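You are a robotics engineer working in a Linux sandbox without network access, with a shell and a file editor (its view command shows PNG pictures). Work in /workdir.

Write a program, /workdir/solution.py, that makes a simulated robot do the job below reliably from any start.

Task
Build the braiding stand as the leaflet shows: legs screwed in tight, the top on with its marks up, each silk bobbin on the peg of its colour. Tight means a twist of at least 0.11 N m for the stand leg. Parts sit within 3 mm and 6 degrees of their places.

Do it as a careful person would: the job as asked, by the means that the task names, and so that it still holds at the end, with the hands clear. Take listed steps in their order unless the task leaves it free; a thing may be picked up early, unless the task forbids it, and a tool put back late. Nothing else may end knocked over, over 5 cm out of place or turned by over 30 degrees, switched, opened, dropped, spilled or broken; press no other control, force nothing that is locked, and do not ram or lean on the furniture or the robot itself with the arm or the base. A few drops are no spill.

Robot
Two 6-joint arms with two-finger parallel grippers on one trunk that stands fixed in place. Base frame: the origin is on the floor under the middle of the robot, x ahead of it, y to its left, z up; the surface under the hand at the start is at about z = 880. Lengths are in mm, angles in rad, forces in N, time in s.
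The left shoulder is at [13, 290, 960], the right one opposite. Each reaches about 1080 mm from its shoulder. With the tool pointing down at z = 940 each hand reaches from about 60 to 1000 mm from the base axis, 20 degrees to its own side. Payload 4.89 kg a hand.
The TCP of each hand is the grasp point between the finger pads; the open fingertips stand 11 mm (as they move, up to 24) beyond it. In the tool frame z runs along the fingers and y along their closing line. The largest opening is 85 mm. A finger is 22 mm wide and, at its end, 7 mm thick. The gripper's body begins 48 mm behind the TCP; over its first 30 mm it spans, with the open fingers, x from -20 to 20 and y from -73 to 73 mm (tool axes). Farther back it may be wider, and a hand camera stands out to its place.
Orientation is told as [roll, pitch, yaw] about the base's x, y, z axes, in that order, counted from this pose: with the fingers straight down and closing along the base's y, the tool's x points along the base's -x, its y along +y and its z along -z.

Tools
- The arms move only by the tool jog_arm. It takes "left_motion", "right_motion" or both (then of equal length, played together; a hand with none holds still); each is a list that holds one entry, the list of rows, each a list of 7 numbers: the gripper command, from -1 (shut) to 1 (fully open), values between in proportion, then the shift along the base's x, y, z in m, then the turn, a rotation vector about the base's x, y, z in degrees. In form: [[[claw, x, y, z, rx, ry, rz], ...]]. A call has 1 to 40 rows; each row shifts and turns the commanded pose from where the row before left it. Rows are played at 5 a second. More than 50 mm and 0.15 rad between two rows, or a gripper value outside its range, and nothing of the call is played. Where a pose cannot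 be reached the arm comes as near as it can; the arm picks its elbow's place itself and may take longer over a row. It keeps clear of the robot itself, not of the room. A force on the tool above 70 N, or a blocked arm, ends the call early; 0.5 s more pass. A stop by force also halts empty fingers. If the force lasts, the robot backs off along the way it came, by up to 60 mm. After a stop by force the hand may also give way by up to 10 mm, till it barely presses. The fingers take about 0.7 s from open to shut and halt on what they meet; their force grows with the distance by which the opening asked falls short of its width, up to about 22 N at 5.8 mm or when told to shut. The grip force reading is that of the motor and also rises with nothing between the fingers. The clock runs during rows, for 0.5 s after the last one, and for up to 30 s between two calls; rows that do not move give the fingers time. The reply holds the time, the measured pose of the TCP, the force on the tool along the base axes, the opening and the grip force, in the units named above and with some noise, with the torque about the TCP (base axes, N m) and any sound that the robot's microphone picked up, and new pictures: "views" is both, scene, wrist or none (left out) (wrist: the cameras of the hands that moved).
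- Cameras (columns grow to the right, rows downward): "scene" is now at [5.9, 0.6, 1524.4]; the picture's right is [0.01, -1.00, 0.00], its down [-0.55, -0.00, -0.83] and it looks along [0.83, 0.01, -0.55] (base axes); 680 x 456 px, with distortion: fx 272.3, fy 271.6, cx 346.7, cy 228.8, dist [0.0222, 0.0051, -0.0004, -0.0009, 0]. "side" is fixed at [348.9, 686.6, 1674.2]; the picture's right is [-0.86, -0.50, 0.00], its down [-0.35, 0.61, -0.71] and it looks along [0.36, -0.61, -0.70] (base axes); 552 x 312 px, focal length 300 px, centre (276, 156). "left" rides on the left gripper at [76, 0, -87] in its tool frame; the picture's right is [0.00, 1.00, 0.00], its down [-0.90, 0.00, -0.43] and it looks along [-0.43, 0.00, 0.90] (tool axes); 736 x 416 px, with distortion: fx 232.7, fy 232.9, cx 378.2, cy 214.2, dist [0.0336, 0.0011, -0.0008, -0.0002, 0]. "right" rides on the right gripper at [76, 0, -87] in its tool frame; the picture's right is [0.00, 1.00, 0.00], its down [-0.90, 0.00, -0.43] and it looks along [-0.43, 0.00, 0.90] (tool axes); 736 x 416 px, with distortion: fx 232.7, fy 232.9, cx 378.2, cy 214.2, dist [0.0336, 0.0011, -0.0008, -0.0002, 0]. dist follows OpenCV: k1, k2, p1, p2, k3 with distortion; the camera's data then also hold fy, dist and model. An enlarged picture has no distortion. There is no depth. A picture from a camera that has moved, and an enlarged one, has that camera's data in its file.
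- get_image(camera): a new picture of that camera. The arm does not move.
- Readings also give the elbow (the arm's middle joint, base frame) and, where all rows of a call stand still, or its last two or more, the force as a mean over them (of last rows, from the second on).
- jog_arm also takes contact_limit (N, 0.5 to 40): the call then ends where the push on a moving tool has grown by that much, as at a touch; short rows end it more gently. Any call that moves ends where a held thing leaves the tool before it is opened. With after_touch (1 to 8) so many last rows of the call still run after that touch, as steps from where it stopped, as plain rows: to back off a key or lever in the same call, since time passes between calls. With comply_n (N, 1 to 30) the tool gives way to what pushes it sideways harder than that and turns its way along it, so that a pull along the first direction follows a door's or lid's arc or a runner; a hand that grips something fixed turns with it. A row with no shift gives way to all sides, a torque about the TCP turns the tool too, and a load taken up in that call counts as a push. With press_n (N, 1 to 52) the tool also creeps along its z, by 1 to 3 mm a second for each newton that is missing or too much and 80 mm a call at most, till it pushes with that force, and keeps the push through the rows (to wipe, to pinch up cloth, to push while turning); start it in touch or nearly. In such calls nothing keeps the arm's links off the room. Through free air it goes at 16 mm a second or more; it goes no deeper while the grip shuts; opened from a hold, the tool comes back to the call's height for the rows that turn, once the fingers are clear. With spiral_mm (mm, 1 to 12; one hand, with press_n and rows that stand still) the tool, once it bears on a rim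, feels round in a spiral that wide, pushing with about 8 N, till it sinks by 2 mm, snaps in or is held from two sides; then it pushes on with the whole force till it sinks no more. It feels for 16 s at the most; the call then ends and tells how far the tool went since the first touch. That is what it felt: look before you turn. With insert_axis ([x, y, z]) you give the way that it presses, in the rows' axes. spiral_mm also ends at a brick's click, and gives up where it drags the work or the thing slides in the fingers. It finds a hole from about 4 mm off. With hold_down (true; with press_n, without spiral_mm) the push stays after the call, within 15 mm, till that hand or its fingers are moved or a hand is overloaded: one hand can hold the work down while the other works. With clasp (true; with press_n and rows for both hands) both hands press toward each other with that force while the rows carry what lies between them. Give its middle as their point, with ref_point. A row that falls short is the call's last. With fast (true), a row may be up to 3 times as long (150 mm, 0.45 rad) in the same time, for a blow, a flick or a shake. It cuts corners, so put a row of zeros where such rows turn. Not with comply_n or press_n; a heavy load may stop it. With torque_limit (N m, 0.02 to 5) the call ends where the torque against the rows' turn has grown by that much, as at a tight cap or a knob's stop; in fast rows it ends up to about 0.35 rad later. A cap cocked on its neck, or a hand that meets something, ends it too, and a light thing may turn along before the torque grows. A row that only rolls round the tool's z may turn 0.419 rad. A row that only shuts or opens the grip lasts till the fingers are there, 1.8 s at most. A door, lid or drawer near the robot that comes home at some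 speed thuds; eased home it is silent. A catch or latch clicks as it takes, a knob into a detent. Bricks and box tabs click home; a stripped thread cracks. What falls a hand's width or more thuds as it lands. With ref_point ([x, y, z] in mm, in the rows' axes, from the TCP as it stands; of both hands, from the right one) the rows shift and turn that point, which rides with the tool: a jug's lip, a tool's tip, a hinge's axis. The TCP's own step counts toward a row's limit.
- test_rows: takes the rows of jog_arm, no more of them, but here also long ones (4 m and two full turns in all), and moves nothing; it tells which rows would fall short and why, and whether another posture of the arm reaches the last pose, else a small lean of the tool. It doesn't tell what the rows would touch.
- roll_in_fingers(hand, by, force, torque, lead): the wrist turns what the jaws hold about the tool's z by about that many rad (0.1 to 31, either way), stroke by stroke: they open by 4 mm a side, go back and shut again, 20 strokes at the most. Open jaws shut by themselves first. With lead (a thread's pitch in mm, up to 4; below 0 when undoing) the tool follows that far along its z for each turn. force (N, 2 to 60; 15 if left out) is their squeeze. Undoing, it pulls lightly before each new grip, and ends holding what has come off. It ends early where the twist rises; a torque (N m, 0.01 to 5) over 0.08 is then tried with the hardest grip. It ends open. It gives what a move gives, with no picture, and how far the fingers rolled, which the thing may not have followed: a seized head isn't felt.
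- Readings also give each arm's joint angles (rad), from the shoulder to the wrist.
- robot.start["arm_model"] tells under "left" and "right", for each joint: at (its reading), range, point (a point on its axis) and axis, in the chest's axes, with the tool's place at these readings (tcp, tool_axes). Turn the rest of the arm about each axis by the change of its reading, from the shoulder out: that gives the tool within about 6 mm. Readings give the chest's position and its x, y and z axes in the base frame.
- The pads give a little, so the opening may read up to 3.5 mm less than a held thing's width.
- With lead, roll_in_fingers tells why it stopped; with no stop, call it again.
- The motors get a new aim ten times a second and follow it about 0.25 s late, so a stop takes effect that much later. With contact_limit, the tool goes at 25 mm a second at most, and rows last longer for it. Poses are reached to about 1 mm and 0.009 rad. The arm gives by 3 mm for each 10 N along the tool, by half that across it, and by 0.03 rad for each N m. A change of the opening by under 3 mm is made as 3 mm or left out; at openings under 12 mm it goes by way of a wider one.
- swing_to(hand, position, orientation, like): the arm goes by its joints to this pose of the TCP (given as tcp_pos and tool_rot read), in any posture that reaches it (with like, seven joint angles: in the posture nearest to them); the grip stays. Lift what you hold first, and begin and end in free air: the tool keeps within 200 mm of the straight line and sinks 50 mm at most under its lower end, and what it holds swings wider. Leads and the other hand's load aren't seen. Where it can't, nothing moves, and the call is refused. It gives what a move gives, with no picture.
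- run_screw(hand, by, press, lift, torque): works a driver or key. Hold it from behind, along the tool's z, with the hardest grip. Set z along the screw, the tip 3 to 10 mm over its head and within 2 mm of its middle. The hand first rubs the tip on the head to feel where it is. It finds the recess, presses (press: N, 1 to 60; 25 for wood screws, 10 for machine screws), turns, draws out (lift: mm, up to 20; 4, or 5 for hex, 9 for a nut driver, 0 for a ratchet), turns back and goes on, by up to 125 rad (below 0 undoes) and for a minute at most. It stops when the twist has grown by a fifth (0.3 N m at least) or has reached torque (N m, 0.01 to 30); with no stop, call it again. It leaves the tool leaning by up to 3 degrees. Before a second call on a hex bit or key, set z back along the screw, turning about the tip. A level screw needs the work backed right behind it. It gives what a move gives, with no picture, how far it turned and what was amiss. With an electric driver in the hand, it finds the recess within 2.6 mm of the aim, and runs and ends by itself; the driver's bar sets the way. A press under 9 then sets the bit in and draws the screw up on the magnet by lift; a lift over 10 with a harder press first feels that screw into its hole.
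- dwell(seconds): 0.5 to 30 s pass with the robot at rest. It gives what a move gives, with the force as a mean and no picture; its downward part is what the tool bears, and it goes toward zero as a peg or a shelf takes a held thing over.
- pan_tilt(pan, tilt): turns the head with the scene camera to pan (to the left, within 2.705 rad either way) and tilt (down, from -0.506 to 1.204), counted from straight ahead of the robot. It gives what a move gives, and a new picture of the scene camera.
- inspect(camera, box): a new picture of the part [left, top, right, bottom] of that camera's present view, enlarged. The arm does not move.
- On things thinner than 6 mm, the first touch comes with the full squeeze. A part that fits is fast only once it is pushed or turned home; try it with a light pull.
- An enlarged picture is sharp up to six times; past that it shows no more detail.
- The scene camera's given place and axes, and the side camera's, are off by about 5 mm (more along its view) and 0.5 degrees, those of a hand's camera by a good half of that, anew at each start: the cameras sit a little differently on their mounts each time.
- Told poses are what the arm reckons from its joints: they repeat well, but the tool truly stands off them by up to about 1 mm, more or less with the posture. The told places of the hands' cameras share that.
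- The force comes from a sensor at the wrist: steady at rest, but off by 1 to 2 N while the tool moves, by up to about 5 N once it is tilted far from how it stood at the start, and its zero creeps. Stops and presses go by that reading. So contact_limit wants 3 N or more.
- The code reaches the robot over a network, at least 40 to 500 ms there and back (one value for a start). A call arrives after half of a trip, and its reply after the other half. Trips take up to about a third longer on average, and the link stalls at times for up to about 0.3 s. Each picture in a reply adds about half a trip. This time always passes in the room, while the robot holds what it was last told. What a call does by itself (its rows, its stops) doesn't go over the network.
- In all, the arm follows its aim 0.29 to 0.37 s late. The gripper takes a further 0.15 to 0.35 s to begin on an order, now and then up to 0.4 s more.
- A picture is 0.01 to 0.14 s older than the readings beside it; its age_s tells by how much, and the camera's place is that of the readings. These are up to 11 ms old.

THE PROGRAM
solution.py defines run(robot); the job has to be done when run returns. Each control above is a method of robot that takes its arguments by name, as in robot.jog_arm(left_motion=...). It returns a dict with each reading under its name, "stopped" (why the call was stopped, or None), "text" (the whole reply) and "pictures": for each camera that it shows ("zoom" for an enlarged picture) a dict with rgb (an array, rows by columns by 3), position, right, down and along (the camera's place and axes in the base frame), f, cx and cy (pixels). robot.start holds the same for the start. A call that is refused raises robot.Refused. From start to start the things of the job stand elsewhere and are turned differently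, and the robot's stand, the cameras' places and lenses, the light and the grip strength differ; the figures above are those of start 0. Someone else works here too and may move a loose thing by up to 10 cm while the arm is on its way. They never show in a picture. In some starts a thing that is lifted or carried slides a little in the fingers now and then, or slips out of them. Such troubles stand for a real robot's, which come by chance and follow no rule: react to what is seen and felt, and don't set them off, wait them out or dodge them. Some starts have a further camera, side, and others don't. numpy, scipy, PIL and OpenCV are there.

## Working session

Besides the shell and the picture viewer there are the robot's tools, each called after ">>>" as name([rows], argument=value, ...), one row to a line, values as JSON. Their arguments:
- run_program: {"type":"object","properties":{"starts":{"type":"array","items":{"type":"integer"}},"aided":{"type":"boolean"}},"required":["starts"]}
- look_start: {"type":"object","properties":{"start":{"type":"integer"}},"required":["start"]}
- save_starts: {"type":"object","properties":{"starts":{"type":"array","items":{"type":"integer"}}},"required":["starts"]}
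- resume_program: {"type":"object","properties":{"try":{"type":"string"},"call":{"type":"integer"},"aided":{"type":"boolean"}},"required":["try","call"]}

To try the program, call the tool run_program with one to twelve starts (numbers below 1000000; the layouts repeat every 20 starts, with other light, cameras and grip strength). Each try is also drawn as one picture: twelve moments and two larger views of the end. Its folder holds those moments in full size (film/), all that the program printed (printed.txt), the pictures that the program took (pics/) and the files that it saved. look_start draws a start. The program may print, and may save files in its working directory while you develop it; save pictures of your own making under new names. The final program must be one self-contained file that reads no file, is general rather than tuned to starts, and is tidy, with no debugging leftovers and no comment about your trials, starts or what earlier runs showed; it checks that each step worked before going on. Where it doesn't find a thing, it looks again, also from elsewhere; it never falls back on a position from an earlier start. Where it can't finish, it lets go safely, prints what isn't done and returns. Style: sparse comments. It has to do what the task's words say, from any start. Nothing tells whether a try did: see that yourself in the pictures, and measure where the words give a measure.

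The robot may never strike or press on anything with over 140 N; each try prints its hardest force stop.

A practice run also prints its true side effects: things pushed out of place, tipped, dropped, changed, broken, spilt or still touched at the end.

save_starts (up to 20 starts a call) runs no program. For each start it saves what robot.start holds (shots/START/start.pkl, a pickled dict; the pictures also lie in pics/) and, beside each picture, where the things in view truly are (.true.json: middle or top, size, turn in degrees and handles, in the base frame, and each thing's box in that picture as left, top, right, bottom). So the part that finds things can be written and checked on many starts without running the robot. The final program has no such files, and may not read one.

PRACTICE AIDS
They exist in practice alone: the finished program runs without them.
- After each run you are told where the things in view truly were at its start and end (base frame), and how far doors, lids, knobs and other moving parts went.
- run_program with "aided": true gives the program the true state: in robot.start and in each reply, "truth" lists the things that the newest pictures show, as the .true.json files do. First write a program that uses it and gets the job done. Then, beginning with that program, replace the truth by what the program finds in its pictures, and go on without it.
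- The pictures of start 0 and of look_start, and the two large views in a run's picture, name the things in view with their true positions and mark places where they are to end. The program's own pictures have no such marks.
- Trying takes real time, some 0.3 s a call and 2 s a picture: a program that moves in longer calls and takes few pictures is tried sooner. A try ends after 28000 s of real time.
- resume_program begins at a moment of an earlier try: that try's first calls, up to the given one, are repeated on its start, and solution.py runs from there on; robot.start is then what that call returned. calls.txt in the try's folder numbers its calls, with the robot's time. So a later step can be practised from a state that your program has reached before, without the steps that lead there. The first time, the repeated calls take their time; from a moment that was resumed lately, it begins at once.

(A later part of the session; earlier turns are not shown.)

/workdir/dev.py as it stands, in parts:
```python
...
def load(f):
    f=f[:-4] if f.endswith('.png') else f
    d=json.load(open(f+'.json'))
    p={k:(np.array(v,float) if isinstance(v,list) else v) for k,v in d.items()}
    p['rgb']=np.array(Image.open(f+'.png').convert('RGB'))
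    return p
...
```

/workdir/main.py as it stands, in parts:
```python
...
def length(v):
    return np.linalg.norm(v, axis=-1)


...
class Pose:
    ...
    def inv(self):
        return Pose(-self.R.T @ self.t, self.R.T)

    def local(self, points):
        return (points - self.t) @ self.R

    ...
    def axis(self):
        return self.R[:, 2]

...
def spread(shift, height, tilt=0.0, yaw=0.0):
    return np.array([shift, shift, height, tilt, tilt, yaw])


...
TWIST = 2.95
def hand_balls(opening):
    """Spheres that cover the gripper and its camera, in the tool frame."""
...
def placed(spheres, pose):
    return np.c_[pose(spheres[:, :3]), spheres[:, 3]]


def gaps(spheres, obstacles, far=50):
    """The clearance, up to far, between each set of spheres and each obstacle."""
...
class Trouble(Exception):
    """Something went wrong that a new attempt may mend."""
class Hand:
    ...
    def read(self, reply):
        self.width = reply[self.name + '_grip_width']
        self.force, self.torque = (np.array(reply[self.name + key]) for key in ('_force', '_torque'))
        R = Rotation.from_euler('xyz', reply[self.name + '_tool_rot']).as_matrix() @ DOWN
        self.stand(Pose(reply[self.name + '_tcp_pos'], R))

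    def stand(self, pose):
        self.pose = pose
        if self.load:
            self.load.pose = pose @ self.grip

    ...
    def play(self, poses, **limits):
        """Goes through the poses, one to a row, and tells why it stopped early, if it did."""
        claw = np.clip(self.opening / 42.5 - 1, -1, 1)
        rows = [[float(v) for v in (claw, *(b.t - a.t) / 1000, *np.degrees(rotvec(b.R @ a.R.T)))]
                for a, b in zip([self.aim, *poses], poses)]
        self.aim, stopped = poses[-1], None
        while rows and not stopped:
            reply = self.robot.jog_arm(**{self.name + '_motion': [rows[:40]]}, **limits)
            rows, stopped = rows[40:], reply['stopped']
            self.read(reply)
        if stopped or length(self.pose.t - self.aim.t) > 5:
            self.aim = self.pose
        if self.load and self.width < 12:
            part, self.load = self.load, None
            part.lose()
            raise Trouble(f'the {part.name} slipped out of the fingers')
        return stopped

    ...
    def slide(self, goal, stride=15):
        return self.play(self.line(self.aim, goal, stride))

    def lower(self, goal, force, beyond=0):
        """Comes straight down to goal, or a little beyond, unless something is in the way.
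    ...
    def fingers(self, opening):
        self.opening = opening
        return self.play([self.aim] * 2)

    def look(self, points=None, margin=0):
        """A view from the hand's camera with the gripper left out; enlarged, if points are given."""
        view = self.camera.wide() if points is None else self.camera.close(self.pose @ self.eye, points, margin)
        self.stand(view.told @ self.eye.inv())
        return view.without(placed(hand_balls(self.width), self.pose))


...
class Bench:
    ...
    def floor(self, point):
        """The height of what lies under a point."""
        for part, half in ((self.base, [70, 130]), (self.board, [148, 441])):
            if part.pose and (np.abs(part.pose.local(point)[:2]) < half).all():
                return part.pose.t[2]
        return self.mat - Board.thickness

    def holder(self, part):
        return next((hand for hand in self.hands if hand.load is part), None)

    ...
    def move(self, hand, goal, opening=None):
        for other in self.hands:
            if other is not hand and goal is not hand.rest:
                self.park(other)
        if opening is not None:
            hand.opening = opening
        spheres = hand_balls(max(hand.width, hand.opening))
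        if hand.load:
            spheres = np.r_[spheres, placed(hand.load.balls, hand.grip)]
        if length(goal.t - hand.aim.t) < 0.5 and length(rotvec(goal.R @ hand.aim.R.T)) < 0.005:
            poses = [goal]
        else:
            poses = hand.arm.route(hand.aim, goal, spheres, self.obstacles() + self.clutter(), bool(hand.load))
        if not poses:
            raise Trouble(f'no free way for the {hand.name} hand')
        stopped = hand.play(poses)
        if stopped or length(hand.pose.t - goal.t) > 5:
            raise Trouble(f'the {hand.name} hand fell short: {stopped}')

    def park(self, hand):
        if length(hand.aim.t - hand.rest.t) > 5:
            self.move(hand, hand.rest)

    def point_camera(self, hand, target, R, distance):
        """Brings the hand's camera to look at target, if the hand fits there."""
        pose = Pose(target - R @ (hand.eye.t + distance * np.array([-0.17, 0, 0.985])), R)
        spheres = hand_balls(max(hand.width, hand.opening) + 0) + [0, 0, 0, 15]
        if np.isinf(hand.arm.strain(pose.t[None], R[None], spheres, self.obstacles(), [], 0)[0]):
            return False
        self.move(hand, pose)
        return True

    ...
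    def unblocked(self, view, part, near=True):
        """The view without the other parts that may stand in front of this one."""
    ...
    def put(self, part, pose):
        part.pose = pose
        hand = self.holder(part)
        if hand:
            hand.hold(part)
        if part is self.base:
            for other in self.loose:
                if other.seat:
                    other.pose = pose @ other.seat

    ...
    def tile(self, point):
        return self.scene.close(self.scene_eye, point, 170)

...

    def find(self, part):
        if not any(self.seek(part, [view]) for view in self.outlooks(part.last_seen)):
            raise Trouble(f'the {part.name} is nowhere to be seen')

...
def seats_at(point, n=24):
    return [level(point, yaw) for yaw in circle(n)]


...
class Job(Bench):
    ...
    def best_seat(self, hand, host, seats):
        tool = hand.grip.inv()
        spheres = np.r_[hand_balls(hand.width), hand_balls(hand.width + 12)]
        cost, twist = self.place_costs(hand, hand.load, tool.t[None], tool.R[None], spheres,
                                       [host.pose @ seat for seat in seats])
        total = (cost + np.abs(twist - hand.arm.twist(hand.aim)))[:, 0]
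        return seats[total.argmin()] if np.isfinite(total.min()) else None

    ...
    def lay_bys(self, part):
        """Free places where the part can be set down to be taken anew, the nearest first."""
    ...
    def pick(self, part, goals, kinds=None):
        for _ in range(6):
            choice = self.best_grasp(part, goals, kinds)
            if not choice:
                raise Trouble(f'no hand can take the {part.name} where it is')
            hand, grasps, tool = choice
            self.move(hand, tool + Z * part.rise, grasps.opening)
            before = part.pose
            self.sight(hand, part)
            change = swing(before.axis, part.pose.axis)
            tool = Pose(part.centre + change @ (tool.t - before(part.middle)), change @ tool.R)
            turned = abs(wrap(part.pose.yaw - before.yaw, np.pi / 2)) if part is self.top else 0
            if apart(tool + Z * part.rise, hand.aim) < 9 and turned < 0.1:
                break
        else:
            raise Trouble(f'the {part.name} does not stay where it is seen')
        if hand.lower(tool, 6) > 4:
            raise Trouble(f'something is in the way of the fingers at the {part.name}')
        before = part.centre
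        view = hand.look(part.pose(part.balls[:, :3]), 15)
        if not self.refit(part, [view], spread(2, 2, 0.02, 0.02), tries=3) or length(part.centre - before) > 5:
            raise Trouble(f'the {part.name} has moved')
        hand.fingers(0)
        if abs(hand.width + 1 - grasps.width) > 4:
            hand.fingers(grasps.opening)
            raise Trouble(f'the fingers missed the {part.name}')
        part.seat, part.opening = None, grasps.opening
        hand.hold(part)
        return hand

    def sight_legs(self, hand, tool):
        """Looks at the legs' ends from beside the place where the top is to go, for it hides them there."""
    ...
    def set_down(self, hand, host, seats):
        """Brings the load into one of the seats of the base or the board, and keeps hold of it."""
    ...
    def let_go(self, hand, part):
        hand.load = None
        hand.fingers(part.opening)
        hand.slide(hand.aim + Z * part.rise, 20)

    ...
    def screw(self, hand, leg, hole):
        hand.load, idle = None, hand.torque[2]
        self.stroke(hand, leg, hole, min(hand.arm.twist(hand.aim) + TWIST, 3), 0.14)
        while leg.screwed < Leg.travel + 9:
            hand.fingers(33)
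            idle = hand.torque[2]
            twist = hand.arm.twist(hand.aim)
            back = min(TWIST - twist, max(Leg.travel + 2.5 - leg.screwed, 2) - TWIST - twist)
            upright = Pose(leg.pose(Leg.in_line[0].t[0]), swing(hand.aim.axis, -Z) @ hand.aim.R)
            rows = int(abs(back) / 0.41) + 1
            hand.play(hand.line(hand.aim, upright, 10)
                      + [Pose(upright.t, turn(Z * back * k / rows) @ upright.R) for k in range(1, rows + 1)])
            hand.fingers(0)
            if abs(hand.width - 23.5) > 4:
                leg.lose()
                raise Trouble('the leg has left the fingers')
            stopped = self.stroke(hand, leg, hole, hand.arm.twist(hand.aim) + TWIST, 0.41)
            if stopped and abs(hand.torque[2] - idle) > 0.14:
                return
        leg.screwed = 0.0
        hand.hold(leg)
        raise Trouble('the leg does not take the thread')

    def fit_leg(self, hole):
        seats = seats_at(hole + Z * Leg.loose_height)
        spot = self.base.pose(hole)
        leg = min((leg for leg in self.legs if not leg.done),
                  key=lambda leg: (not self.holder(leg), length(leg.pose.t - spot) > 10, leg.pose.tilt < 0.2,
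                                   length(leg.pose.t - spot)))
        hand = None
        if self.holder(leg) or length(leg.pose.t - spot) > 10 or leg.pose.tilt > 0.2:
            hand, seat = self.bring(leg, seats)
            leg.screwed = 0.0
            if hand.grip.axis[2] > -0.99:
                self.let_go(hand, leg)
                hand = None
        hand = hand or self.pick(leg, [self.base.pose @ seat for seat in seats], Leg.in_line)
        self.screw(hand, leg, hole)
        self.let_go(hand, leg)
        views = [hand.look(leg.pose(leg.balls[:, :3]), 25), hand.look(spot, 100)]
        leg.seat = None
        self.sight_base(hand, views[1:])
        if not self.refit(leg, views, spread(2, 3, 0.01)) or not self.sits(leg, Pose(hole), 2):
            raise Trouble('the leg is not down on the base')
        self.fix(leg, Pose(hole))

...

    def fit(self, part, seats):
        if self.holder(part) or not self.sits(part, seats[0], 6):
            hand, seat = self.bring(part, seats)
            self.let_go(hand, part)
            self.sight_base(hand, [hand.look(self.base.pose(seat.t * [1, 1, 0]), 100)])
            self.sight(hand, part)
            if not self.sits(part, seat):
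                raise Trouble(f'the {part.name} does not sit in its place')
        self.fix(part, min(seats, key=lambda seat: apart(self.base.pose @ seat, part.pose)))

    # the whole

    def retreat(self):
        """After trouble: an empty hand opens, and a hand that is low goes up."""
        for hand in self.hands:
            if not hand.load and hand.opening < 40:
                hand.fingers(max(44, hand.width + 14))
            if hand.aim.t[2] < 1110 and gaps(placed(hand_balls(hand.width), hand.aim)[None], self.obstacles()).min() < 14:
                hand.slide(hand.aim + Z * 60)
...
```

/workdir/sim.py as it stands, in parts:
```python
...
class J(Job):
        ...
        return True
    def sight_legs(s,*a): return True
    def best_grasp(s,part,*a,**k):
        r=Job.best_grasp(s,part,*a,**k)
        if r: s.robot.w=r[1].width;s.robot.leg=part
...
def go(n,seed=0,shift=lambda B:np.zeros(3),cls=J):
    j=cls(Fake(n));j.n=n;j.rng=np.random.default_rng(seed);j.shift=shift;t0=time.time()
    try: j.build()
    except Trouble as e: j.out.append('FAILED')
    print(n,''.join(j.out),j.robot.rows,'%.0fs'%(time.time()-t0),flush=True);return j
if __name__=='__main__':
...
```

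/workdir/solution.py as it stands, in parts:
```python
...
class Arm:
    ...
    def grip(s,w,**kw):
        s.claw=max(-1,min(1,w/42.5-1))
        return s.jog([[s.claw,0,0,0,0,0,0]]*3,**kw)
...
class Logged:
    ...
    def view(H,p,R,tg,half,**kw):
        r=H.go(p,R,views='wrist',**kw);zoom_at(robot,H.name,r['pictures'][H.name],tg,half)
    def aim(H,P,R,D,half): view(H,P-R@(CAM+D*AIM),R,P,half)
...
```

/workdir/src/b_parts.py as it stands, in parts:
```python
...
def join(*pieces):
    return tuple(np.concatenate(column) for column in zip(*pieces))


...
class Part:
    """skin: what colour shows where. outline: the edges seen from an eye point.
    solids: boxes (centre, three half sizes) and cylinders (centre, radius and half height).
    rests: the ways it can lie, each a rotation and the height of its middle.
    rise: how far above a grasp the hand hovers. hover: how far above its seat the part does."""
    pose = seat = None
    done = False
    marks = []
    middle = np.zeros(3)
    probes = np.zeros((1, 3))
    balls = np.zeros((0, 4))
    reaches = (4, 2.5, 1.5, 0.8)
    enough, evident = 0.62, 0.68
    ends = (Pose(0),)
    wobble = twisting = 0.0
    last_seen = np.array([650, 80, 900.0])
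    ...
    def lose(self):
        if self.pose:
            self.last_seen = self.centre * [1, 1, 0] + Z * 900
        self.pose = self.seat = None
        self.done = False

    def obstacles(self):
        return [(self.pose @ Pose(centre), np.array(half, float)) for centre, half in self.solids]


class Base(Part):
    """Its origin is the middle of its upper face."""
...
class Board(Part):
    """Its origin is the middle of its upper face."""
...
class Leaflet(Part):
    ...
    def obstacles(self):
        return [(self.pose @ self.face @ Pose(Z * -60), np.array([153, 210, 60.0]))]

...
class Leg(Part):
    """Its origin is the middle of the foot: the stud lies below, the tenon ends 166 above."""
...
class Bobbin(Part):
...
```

```bash
cd /workdir; python3 - <<'E'
import re
def sub(f,a,b):
    s=open(f).read();assert s.count(a)==1,(f,a,s.count(a));open(f,'w').write(s.replace(a,b))
f='src/e_hand.py'
sub(f,'''        if self.load and self.width < 12:
            part, self.load = self.load, None
            part.lose()
            raise Trouble(f'the {part.name} slipped out of the fingers')
''','''        if self.load and self.width < self.load.grasp.width - 7:
            self.read(self.robot.dwell(seconds=1))
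            if self.width < 6:
                part, self.load = self.load, None
                part.lose()
                raise Trouble(f'the {part.name} slipped out of the fingers')
''')
sub(f,'''        self.stand(view.told @ self.eye.inv())
''','''        self.stand(view.told @ self.eye.inv())
        self.aim = self.pose
''')
f='src/f_bench.py'
sub(f,"hand.opening) + 0)","hand.opening))")
sub(f,'''        for part, half in ((self.base, [70, 130]), (self.board, [148, 441])):
            if part.pose and (np.abs(part.pose.local(point)[:2]) < half).all():
                return part.pose.t[2]
''','''        for part, centre, half in ((self.base, 0 * Z, [70, 130]), (self.board, Board.rack, [22, 115]),
                                   (self.board, 0 * Z, [148, 441])):
            if part.pose and (np.abs(part.pose.local(point) - centre)[:2] < half).all():
                return part.pose(centre)[2]
''')
sub(f,'''    def find(self, part):
''','''    def find(self, part):
        part.sought = True
''')
sub(f,'''        part.pose = pose
        hand = self.holder(part)''','''        part.pose, part.sought = pose, False
        hand = self.holder(part)''')
f='src/b_parts.py'
sub(f,'''    pose = seat = None
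    done = False
''','''    pose = seat = grasp = None
    done = sought = False
''')
f='src/g_job.py'
sub(f,"part.seat, part.opening = None, grasps.opening","part.seat, part.grasp = None, grasps")
sub(f,"hand.fingers(part.opening)","hand.fingers(part.grasp.opening)")
sub(f,"back = min(TWIST - twist, max(Leg.travel + 2.5 - leg.screwed, 2) - TWIST - twist)","back = max(0, min(2 * TWIST, max(Leg.travel + 2.5 - leg.screwed, 3)) - TWIST - twist)")
sub(f,'''        leg = min((leg for leg in self.legs if not leg.done),
''','''        spare = [leg for leg in self.legs if not leg.done]
        if not any(leg.pose for leg in spare):
            self.find(spare[0])
        leg = min((leg for leg in spare if leg.pose),
''')
sub(f,'''    def fit(self, part, seats):
''','''    def fit(self, part, seats):
        if not part.pose:
            self.find(part)
''')
s=open(f).read()
s=s[:s.index('    # the whole')]+'''    def review(self):
        """Checks the top and the bobbins once more, with the hands clear."""
        for hand in self.hands:
            self.park(hand)
        views = [self.tile(self.base.pose.t + Z * 70)]
        for part in (self.top, *self.bobbins):
            if part.done:
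                pose, score = locate([self.unblocked(views[0], part)], part, part.pose, spread(4, 3, 0.01), tries=3)
                if score < 0.55 or length(pose(part.middle) - part.centre) > 8:
                    part.lose()

    # the whole

    def retreat(self):
        """After trouble: an empty hand opens, and a hand that is low goes up."""
        for hand in self.hands:
            if not hand.load and hand.opening < 40:
                hand.fingers(max(44, hand.width + 14))
            if hand.aim.t[2] < 1110 and gaps(placed(hand_balls(hand.width), hand.aim)[None], self.obstacles()).min() < 14:
                hand.slide(hand.aim + Z * 60)

    def put_away(self):
        """Sets down whatever is held and parks the hands."""
        for hand in self.hands:
            part = hand.load
            if part:
                try:
                    self.set_down(hand, *next(place for place in self.lay_bys(part) if self.best_seat(hand, *place)))
                except (Trouble, StopIteration):
                    hand.lower(Pose([*hand.aim.t[:2], self.mat], hand.aim.R), 5)
                self.let_go(hand, part)
        for hand in self.hands:
            self.park(hand)

    def persist(self, step, *arguments, attempts=7):
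        """Carries out a step, anew after each trouble; False if it never works."""
        for attempt in range(attempts):
            try:
                if attempt:
                    self.retreat()
                if self.surveyed and not any(hand.load for hand in self.hands):
                    for part in (self.base, *self.loose):
                        if not part.pose and (part is self.base or not part.sought):
                            self.find(part)
                step(*arguments)
                return True
            except (Trouble, self.robot.Refused) as trouble:
                self.note(trouble)
        return False

    def note(self, trouble):
        print('Trouble:', trouble)

    def build(self):
        self.surveyed = False
        self.surveyed = self.persist(self.survey, attempts=3)
        if not self.surveyed:
            return
        rack = self.base.pose.local(self.board.pose(Board.rack))
        if not all(self.persist(self.fit_leg, hole) for hole in sorted(Base.holes, key=lambda hole: -length(hole - rack))):
            return
        for _ in range(2):
            if not (self.top.done or self.persist(self.fit, self.top, seats_at(Z * 168.0, 4))):
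                return
            for bobbin in sorted(self.bobbins, key=lambda bobbin: bobbin.pose.t[0] if bobbin.pose else np.inf):
                seats = [seat @ end for end in Bobbin.ends for seat in seats_at(Base.pegs[bobbin.colour] + Z * 20)]
                if not (bobbin.done or self.persist(self.fit, bobbin, seats)):
                    self.persist(self.put_away, attempts=2)
            self.persist(self.review, attempts=2)
            if all(part.done for part in self.loose):
                return


def run(robot):
    job = Job(robot)
    job.build()
    job.surveyed = False
    job.persist(job.put_away, attempts=3)
    left = [part.name for part in job.loose if not part.done]
    print('Not in place: ' + ', '.join(left) if left else 'The stand is built.')
'''
open(f,'w').write(s)
s=open('sim.py').read()
s=s.replace("part.opening","part.grasp.opening").replace('''    try: j.build()
    except Trouble as e: j.out.append('FAILED')
''','''    j.build()
    if not all(p.done for p in j.loose): j.out.append('FAILED')
''').replace("    def sight_legs(s,*a): return True\n","    def sight_legs(s,*a): return True\n    def review(s): pass\n")
open('sim.py','w').write(s)
E
cat > devtail.py <<'E'


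# ================================================================ development logging
import pickle, time, sys, traceback
np.set_printoptions(precision=2, suppress=True, linewidth=200)
_S = dict(truth=[], clock=0, n=0, out=None, job=None)
def say(*a):
    print('%4d %6.1f' % (_S['n'], _S['clock']), *a, file=_S['out'] or sys.stdout, flush=True)
class Logged:
    def __init__(s, robot):
        s.robot = robot; s.start = robot.start; s.Refused = robot.Refused; s.f = open('log.pkl', 'wb')
        s.dump('start', {}, robot.start)
    def dump(s, name, kw, r):
        pickle.dump(dict(n=_S['n'], name=name, kw=kw, at=time.time(), reply={k: (v if k != 'pictures' else {a: {x: y for x, y in b.items() if x != 'rgb'} for a, b in v.items()}) for k, v in r.items()}), s.f); s.f.flush()
    def __getattr__(s, name):
        def call(**kw):
            _S['n'] += 1
            try: r = getattr(s.robot, name)(**kw)
            except s.Refused as e:
                say('REFUSED', name, e); s.dump(name, kw, dict(refused=str(e))); raise
            s.dump(name, kw, r); seen(name, kw, r)
            return r
        return call
def seen(name, kw, r):
    _S['clock'] = r.get('clock', _S['clock'])
    t = r.get('truth')
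    if t: _S['truth'] = t['things'] if isinstance(t, dict) else t
    if name == 'jog_arm':
        h = 'left' if 'left_motion' in kw else 'right'
        ex = [l for l in r['text'].split('\n') if l and not l.startswith(('left_', 'right_', 'chest', 'head', 'clock', 'left j', 'right j', 'stopped'))]
        say('    jog', h[0], len(kw[h + '_motion'][0]), np.array(r[h + '_tcp_pos']), 'q%.2f' % r[h + '_joint angles'][6], 'F', np.array(r[h + '_force']), 'Tz', r[h + '_torque'][2], 'w', r[h + '_grip_width'], (r['stopped'] or '')[:90], str(ex)[:150] if ex else '')
def err(part, pose):
    name = {Top: 'round stand top', Bobbin: 'silk bobbin', Leg: 'stand leg', Base: 'braiding stand base', Tenons: 'braiding stand base'}.get(type(part))
    c = pose({Leg: Z * 78, Base: Z, Tenons: Z}.get(type(part), part.middle))
    ts = [t for t in _S['truth'] if t['name'] == name]
    s = '%s tilt %.1f yaw %.1f' % (c.round(1), np.degrees(pose.tilt), np.degrees(pose.yaw))
    if ts:
        t = min(ts, key=lambda t: length(t['centre'] - c)); s += ' ERR %s (tilt %s yaw %s)' % ((c - t['centre']).round(1), t['tilt'], t['yaw'])
    return s
_locate = locate
def locate(views, part, guess, doubt, *a, **k):
    pose, score = _locate(views, part, guess, doubt, *a, **k)
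    say('      locate', part.name, '%.2f' % score, 'moved %.1f' % length(pose(part.middle) - guess(part.middle)), err(part, pose))
    return pose, score
def _trace(cls, name):
    f = getattr(cls, name)
    def g(self, *a, **k):
        _S['job'] = self
        say(' ' * (0 if name in ('fit', 'fit_leg', 'survey', 'note') else 2) + name.upper(), *[getattr(x, 'name', x) for x in a if isinstance(x, (Part, Hand, Exception, np.ndarray))])
        r = f(self, *a, **k)
        if name == 'calibrate': say('   mount', a[0].camera.mount * [1, 1, 1, 57.3, 57.3, 57.3], err(self.base, self.base.pose))
        if name == 'pick': say('   picked', r.name, 'lean %.0f' % np.degrees(np.arccos(min(1, -r.pose.axis[2]))), 'grip', r.grip.t)
        if name == 'sight_load': say('   grip', a[0].grip.t, a[0].grip.axis)
        return r
    setattr(cls, name, g)
for _n in 'survey calibrate find sight sight_base sight_load sight_legs pick set_down screw let_go fit fit_leg review retreat put_away note'.split(): _trace(Job, _n)
_run = run
def run(robot):
    _S['out'] = open('out.txt', 'w'); t0 = time.time()
    try: _run(Logged(robot))
    except Exception:
        say(traceback.format_exc()); print(traceback.format_exc()[-600:])
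    print('clock', _S['clock'], 'calls', _S['n'], 'real %.0f' % (time.time() - t0))
E
cat > mkdev.sh <<'E'
sh build.sh; cat main.py devtail.py > solution.py
E
sh mkdev.sh; python3 sim.py 2 5; python3 -c "import solution"
```

```text
2 Lr0/44>0 Lr35/44>35 Ll0/44Lr0/44>0 Lr0/44>0 Tl0/72>0 Yl21/54>21 Gl21/54>21 Bl21/54>21 Rl0/54>board Rl35/54>54  1322 4s
5 Lr0/44>0 Lr0/44>0 Lr0/44>0 Lr0/44>0 Tl0/72>0 Br21/54>21 Gr21/54>21 Rl22/54>21 Yr21/54>21  1287 5s
```

```bash
cd /workdir; python3 - <<'E'
s=open('devtail.py').read()
s=s.replace("        _S['job'] = self\n","        _S['job'] = self\n        if name == 'note':\n            _S['notes'] = _S.get('notes', 0) + 1\n            if _S['notes'] > LIMIT: say('ABORT', *a); raise RuntimeError('too many troubles')\n")
s=s.replace("_S = dict(","LIMIT = 3\n_S = dict(")
open('devtail.py','w').write(s)
E
sh mkdev.sh; python3 -c "import solution"
```

```text
(no output)
```

>>> run_program(starts=[0,2,5,12], aided=true)

```text
start 0: the program ran to its end; ended at 679 s after 384 calls; force stops 0; side effects: none; picture: runs/010_start0/film.png
truly, at the start (base frame, mm): round stand top middle [704.0, 359.0, 901.0], turned -34.0 degrees; silk bobbin middle [783.0, -13.0, 912.0], turned -179.0 degrees; silk bobbin middle [640.0, -279.0, 912.0], turned -85.0 degrees; silk bobbin middle [787.0, -111.0, 912.0], turned -89.0 degrees; silk bobbin middle [745.0, 103.0, 912.0], turned -61.0 degrees; stand leg middle [770.0, -175.0, 988.0], turned -90.0 degrees; stand leg middle [770.0, -235.0, 988.0], turned -90.0 degrees; stand leg middle [770.0, -295.0, 988.0], turned -90.0 degrees; stand leg middle [770.0, -355.0, 988.0], turned -90.0 degrees; braiding stand base middle [602.0, 15.0, 917.0], turned -90.0 degrees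; braiding stand board middle [670.0, 15.0, 895.0], turned -90.0 degrees
truly, at the end (base frame, mm): round stand top middle [704.0, 359.0, 901.0], turned -34.0 degrees; silk bobbin middle [783.0, -13.0, 912.0], turned -179.0 degrees; silk bobbin middle [640.0, -279.0, 912.0], turned -85.0 degrees; silk bobbin middle [787.0, -111.0, 912.0], turned -89.0 degrees; silk bobbin middle [745.0, 103.0, 912.0], turned -61.0 degrees; stand leg middle [564.0, 53.0, 994.0], turned -24.0 degrees; stand leg middle [638.0, 53.0, 994.0], turned -9.0 degrees; stand leg middle [565.0, -21.0, 994.0], turned -15.0 degrees; stand leg middle [639.0, -21.0, 994.0], turned -52.0 degrees; braiding stand base middle [602.0, 16.0, 917.0], turned -90.0 degrees; braiding stand board middle [670.0, 15.0, 895.0], turned -90.0 degrees; leaflet middle [930.0, -128.0, 1013.0], turned -90.0 degrees; repair ticket middle [370.0, 660.0, 881.0], turned -90.0 degrees; rubber stamp middle [470.0, 660.0, 919.0], turned -90.0 degrees; gummed tape dispenser lever middle [505.0, 822.0, 1066.0], turned to -0.0 degrees (shut 0.0, open 65.0); paste dauber middle [850.0, 270.0, 909.0], turned 90.0 degrees
truly, parts that move: gummed tape dispenser lever turns from 0 (shut) to 65 (open) degrees: -0 at the start, -0 to -0 on the way, -0 at the end; bag sealer arm turns from 20 (shut) to 0 (open) degrees: 20 at the start, 20 to 20 on the way, 20 at the end; packing table top center drawer slides from 0 (shut) to 288 (open) mm: 0 at the start, 0 to 0 on the way, 0 at the end
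Trouble: no hand can bring the top to its place
Trouble: no hand can bring the top to its place
Trouble: no hand can bring the top to its place
, line 1458, in run
    job.build()
    ~~~~~~~~~^^
  File "solution.py", line 1445, in build
    if not (self.top.done or self.persist(self.fit, self.top, seats_at(Z * 168.0, 4))):
                             ~~~~~~~~~~~~^^^^^^^^^^^^^^^^^^^^^^^^^^^^^^^^^^^^^^^^^^^^
  File "solution.py", line 1430, in persist
    self.note(trouble)
    ~~~~~~~~~^^^^^^^^^
  File "solution.py", line 1514, in g
    if _S['notes'] > LIMIT: say('ABORT', *a); raise RuntimeError('too many troubles')
                                              ^^^^^^^^^^^^^^^^^^^^^^^^^^^^^^^^^^^^^^^
RuntimeError: too many troubles

clock 678.1 calls 384 real 6370

start 2: the program ran to its end; ended at 373 s after 175 calls; force stops 0; side effects: none; picture: runs/010_start2/film.png
truly, at the start (base frame, mm): round stand top middle [701.0, 486.0, 901.0], turned 127.0 degrees; silk bobbin middle [573.0, -43.0, 912.0], turned -151.0 degrees; silk bobbin middle [699.0, -81.0, 912.0], turned -127.0 degrees; silk bobbin middle [724.0, 92.0, 912.0], turned -140.0 degrees; silk bobbin middle [849.0, 267.0, 897.0], turned 83.0 degrees; stand leg middle [770.0, -25.0, 988.0], turned -90.0 degrees; stand leg middle [770.0, -85.0, 988.0], turned -90.0 degrees; stand leg middle [770.0, -145.0, 988.0], turned -90.0 degrees; stand leg middle [770.0, -205.0, 988.0], turned -90.0 degrees; braiding stand base middle [602.0, 165.0, 917.0], turned -90.0 degrees; braiding stand board middle [670.0, 165.0, 895.0], turned -90.0 degrees; paste dauber middle [850.0, 420.0, 909.0], turned 90.0 degrees
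truly, at the end (base frame, mm): round stand top middle [701.0, 486.0, 901.0], turned 126.0 degrees; silk bobbin middle [573.0, -43.0, 912.0], turned -151.0 degrees; silk bobbin middle [699.0, -81.0, 912.0], turned -127.0 degrees; silk bobbin middle [724.0, 92.0, 912.0], turned -140.0 degrees; silk bobbin middle [849.0, 267.0, 897.0], turned 83.0 degrees; stand leg middle [565.0, 203.0, 994.0], turned -7.0 degrees; stand leg middle [639.0, 202.0, 994.0], turned -42.0 degrees; stand leg middle [565.0, 129.0, 994.0], turned -57.0 degrees; stand leg middle [639.0, 128.0, 994.0], turned -7.0 degrees; braiding stand base middle [602.0, 165.0, 917.0], turned -90.0 degrees; braiding stand board middle [670.0, 165.0, 895.0], turned -90.0 degrees; leaflet middle [930.0, 22.0, 1013.0], turned -90.0 degrees; paste dauber middle [850.0, 420.0, 909.0], turned 90.0 degrees; repair ticket middle [370.0, 810.0, 881.0], turned -90.0 degrees; rubber stamp middle [470.0, 810.0, 919.0], turned -90.0 degrees
truly, parts that move: bag sealer arm turns from 20 (shut) to 0 (open) degrees: 20 at the start, 20 to 20 on the way, 20 at the end; packing table top center drawer slides from 0 (shut) to 288 (open) mm: 0 at the start, 0 to 0 on the way, 0 at the end; button press die tray slides from 0 (shut) to 85 (open) mm: 0 at the start, 0 to 0 on the way, 0 at the end; button press lever turns from -55 (shut) to -5 (open) degrees: -55 at the start, -55 to -55 on the way, -55 at the end
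Trouble: the leg has moved
Trouble: no hand can bring the top to its place
Trouble: no hand can bring the top to its place
, line 1458, in run
    job.build()
    ~~~~~~~~~^^
  File "solution.py", line 1445, in build
    if not (self.top.done or self.persist(self.fit, self.top, seats_at(Z * 168.0, 4))):
                             ~~~~~~~~~~~~^^^^^^^^^^^^^^^^^^^^^^^^^^^^^^^^^^^^^^^^^^^^
  File "solution.py", line 1430, in persist
    self.note(trouble)
    ~~~~~~~~~^^^^^^^^^
  File "solution.py", line 1514, in g
    if _S['notes'] > LIMIT: say('ABORT', *a); raise RuntimeError('too many troubles')
                                              ^^^^^^^^^^^^^^^^^^^^^^^^^^^^^^^^^^^^^^^
RuntimeError: too many troubles

clock 372.8 calls 175 real 3256

start 5: the program ran to its end; ended at 557 s after 271 calls; force stops 0; side effects: none; picture: runs/010_start5/film.png
truly, at the start (base frame, mm): round stand top middle [649.0, 317.0, 901.0], turned 139.0 degrees; silk bobbin middle [716.0, -62.0, 912.0], turned 50.0 degrees; silk bobbin middle [641.0, -283.0, 912.0], turned 40.0 degrees; silk bobbin middle [786.0, -24.0, 912.0], turned -51.0 degrees; silk bobbin middle [725.0, 169.0, 912.0], turned 142.0 degrees; stand leg middle [770.0, -175.0, 988.0], turned -90.0 degrees; stand leg middle [770.0, -235.0, 988.0], turned -90.0 degrees; stand leg middle [770.0, -295.0, 988.0], turned -90.0 degrees; stand leg middle [770.0, -355.0, 988.0], turned -90.0 degrees; bag sealer plug middle [743.0, -620.0, 965.0], turned -90.0 degrees; braiding stand base middle [602.0, 15.0, 917.0], turned -90.0 degrees; leaflet middle [930.0, -128.0, 1013.0], turned -90.0 degrees; yellow t-shirt middle [939.0, -437.0, 918.0], its own corners (two of the hem, then the upper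 outer ends) [[858.0, -445.0, 886.0], [923.0, -432.0, 886.0], [988.0, -536.0, 886.0], [882.0, -369.0, 886.0]], the middle of its top edge [1019.0, -459.0, 886.0], 19% lying open; sewing basket middle [930.0, -452.0, 925.0], turned -90.0 degrees; braiding stand board middle [670.0, 15.0, 895.0], turned -90.0 degrees
truly, at the end (base frame, mm): round stand top middle [603.0, 16.0, 1075.0], turned 90.0 degrees; silk bobbin middle [566.0, 117.0, 936.0], turned 104.0 degrees; silk bobbin middle [638.0, 117.0, 936.0], turned -5.0 degrees; silk bobbin middle [639.0, -86.0, 936.0], turned -19.0 degrees; silk bobbin middle [566.0, -87.0, 936.0], turned -149.0 degrees; stand leg middle [565.0, 52.0, 994.0], turned -22.0 degrees; stand leg middle [639.0, 53.0, 994.0], turned -10.0 degrees; stand leg middle [565.0, -22.0, 994.0], turned 8.0 degrees; stand leg middle [639.0, -21.0, 994.0], turned -54.0 degrees; button packet middle [360.0, -620.0, 883.0], turned -90.0 degrees; repair ticket middle [370.0, 660.0, 881.0], turned -90.0 degrees; rubber stamp middle [470.0, 660.0, 919.0], turned -90.0 degrees; gummed tape dispenser lever middle [505.0, 822.0, 1066.0], turned to -0.0 degrees (shut 0.0, open 65.0); bag sealer arm middle [460.0, -834.0, 1020.0], turned to 20.0 degrees (shut 20.0, open 0.0)
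truly, parts that move: gummed tape dispenser lever turns from 0 (shut) to 65 (open) degrees: -0 at the start, -0 to -0 on the way, -0 at the end; packing table top center drawer slides from 0 (shut) to 288 (open) mm: 0 at the start, 0 to 0 on the way, 0 at the end; bag sealer arm turns from 20 (shut) to 0 (open) degrees: 20 at the start, 20 to 20 on the way, 20 at the end
Trouble: the yellow bobbin slipped out of the fingers
The stand is built.
clock 557.0 calls 271 real 4699

start 12: the program ran to its end; ended at 392 s after 152 calls; force stops 0; side effects: none; picture: runs/010_start12/film.png
truly, at the start (base frame, mm): round stand top middle [614.0, 338.0, 901.0], turned -63.0 degrees; silk bobbin middle [729.0, -118.0, 912.0], turned 100.0 degrees; silk bobbin middle [582.0, -173.0, 912.0], turned 111.0 degrees; silk bobbin middle [578.0, -260.0, 912.0], turned 58.0 degrees; silk bobbin middle [726.0, -11.0, 912.0], turned -65.0 degrees; stand leg middle [720.0, -175.0, 988.0], turned -90.0 degrees; stand leg middle [720.0, -235.0, 988.0], turned -90.0 degrees; stand leg middle [720.0, -295.0, 988.0], turned -90.0 degrees; stand leg middle [720.0, -355.0, 988.0], turned -90.0 degrees; braiding stand base middle [552.0, 15.0, 917.0], turned -90.0 degrees; braiding stand board middle [620.0, 15.0, 895.0], turned -90.0 degrees; bag sealer plug middle [693.0, -620.0, 965.0], turned -90.0 degrees
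truly, at the end (base frame, mm): round stand top middle [614.0, 338.0, 901.0], turned -63.0 degrees; silk bobbin middle [729.0, -118.0, 912.0], turned 100.0 degrees; silk bobbin middle [582.0, -173.0, 912.0], turned 111.0 degrees; silk bobbin middle [578.0, -260.0, 912.0], turned 58.0 degrees; silk bobbin middle [726.0, -11.0, 912.0], turned -65.0 degrees; stand leg middle [515.0, 52.0, 994.0], turned -5.0 degrees; stand leg middle [589.0, 52.0, 994.0], turned 22.0 degrees; stand leg middle [515.0, -22.0, 994.0], turned 43.0 degrees; stand leg middle [589.0, -22.0, 994.0], turned -52.0 degrees; braiding stand base middle [552.0, 15.0, 917.0], turned -90.0 degrees; braiding stand board middle [620.0, 15.0, 895.0], turned -90.0 degrees; rubber stamp middle [420.0, 660.0, 919.0], turned -90.0 degrees; leaflet middle [880.0, -128.0, 1013.0], turned -90.0 degrees; repair ticket middle [320.0, 660.0, 881.0], turned -90.0 degrees; gummed tape dispenser lever middle [455.0, 822.0, 1066.0], turned to -0.0 degrees (shut 0.0, open 65.0); paste dauber middle [800.0, 270.0, 909.0], turned 90.0 degrees
truly, parts that move: gummed tape dispenser lever turns from 0 (shut) to 65 (open) degrees: -0 at the start, -0 to -0 on the way, -0 at the end; packing table top center drawer slides from 0 (shut) to 288 (open) mm: 0 at the start, 0 to 0 on the way, 0 at the end
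Trouble: no hand can bring the top to its place
Trouble: no hand can bring the top to its place
Trouble: no hand can bring the top to its place
, line 1458, in run
    job.build()
    ~~~~~~~~~^^
  File "solution.py", line 1445, in build
    if not (self.top.done or self.persist(self.fit, self.top, seats_at(Z * 168.0, 4))):
                             ~~~~~~~~~~~~^^^^^^^^^^^^^^^^^^^^^^^^^^^^^^^^^^^^^^^^^^^^
  File "solution.py", line 1430, in persist
    self.note(trouble)
    ~~~~~~~~~^^^^^^^^^
  File "solution.py", line 1514, in g
    if _S['notes'] > LIMIT: say('ABORT', *a); raise RuntimeError('too many troubles')
                                              ^^^^^^^^^^^^^^^^^^^^^^^^^^^^^^^^^^^^^^^
RuntimeError: too many troubles

clock 390.3 calls 152 real 3615
```

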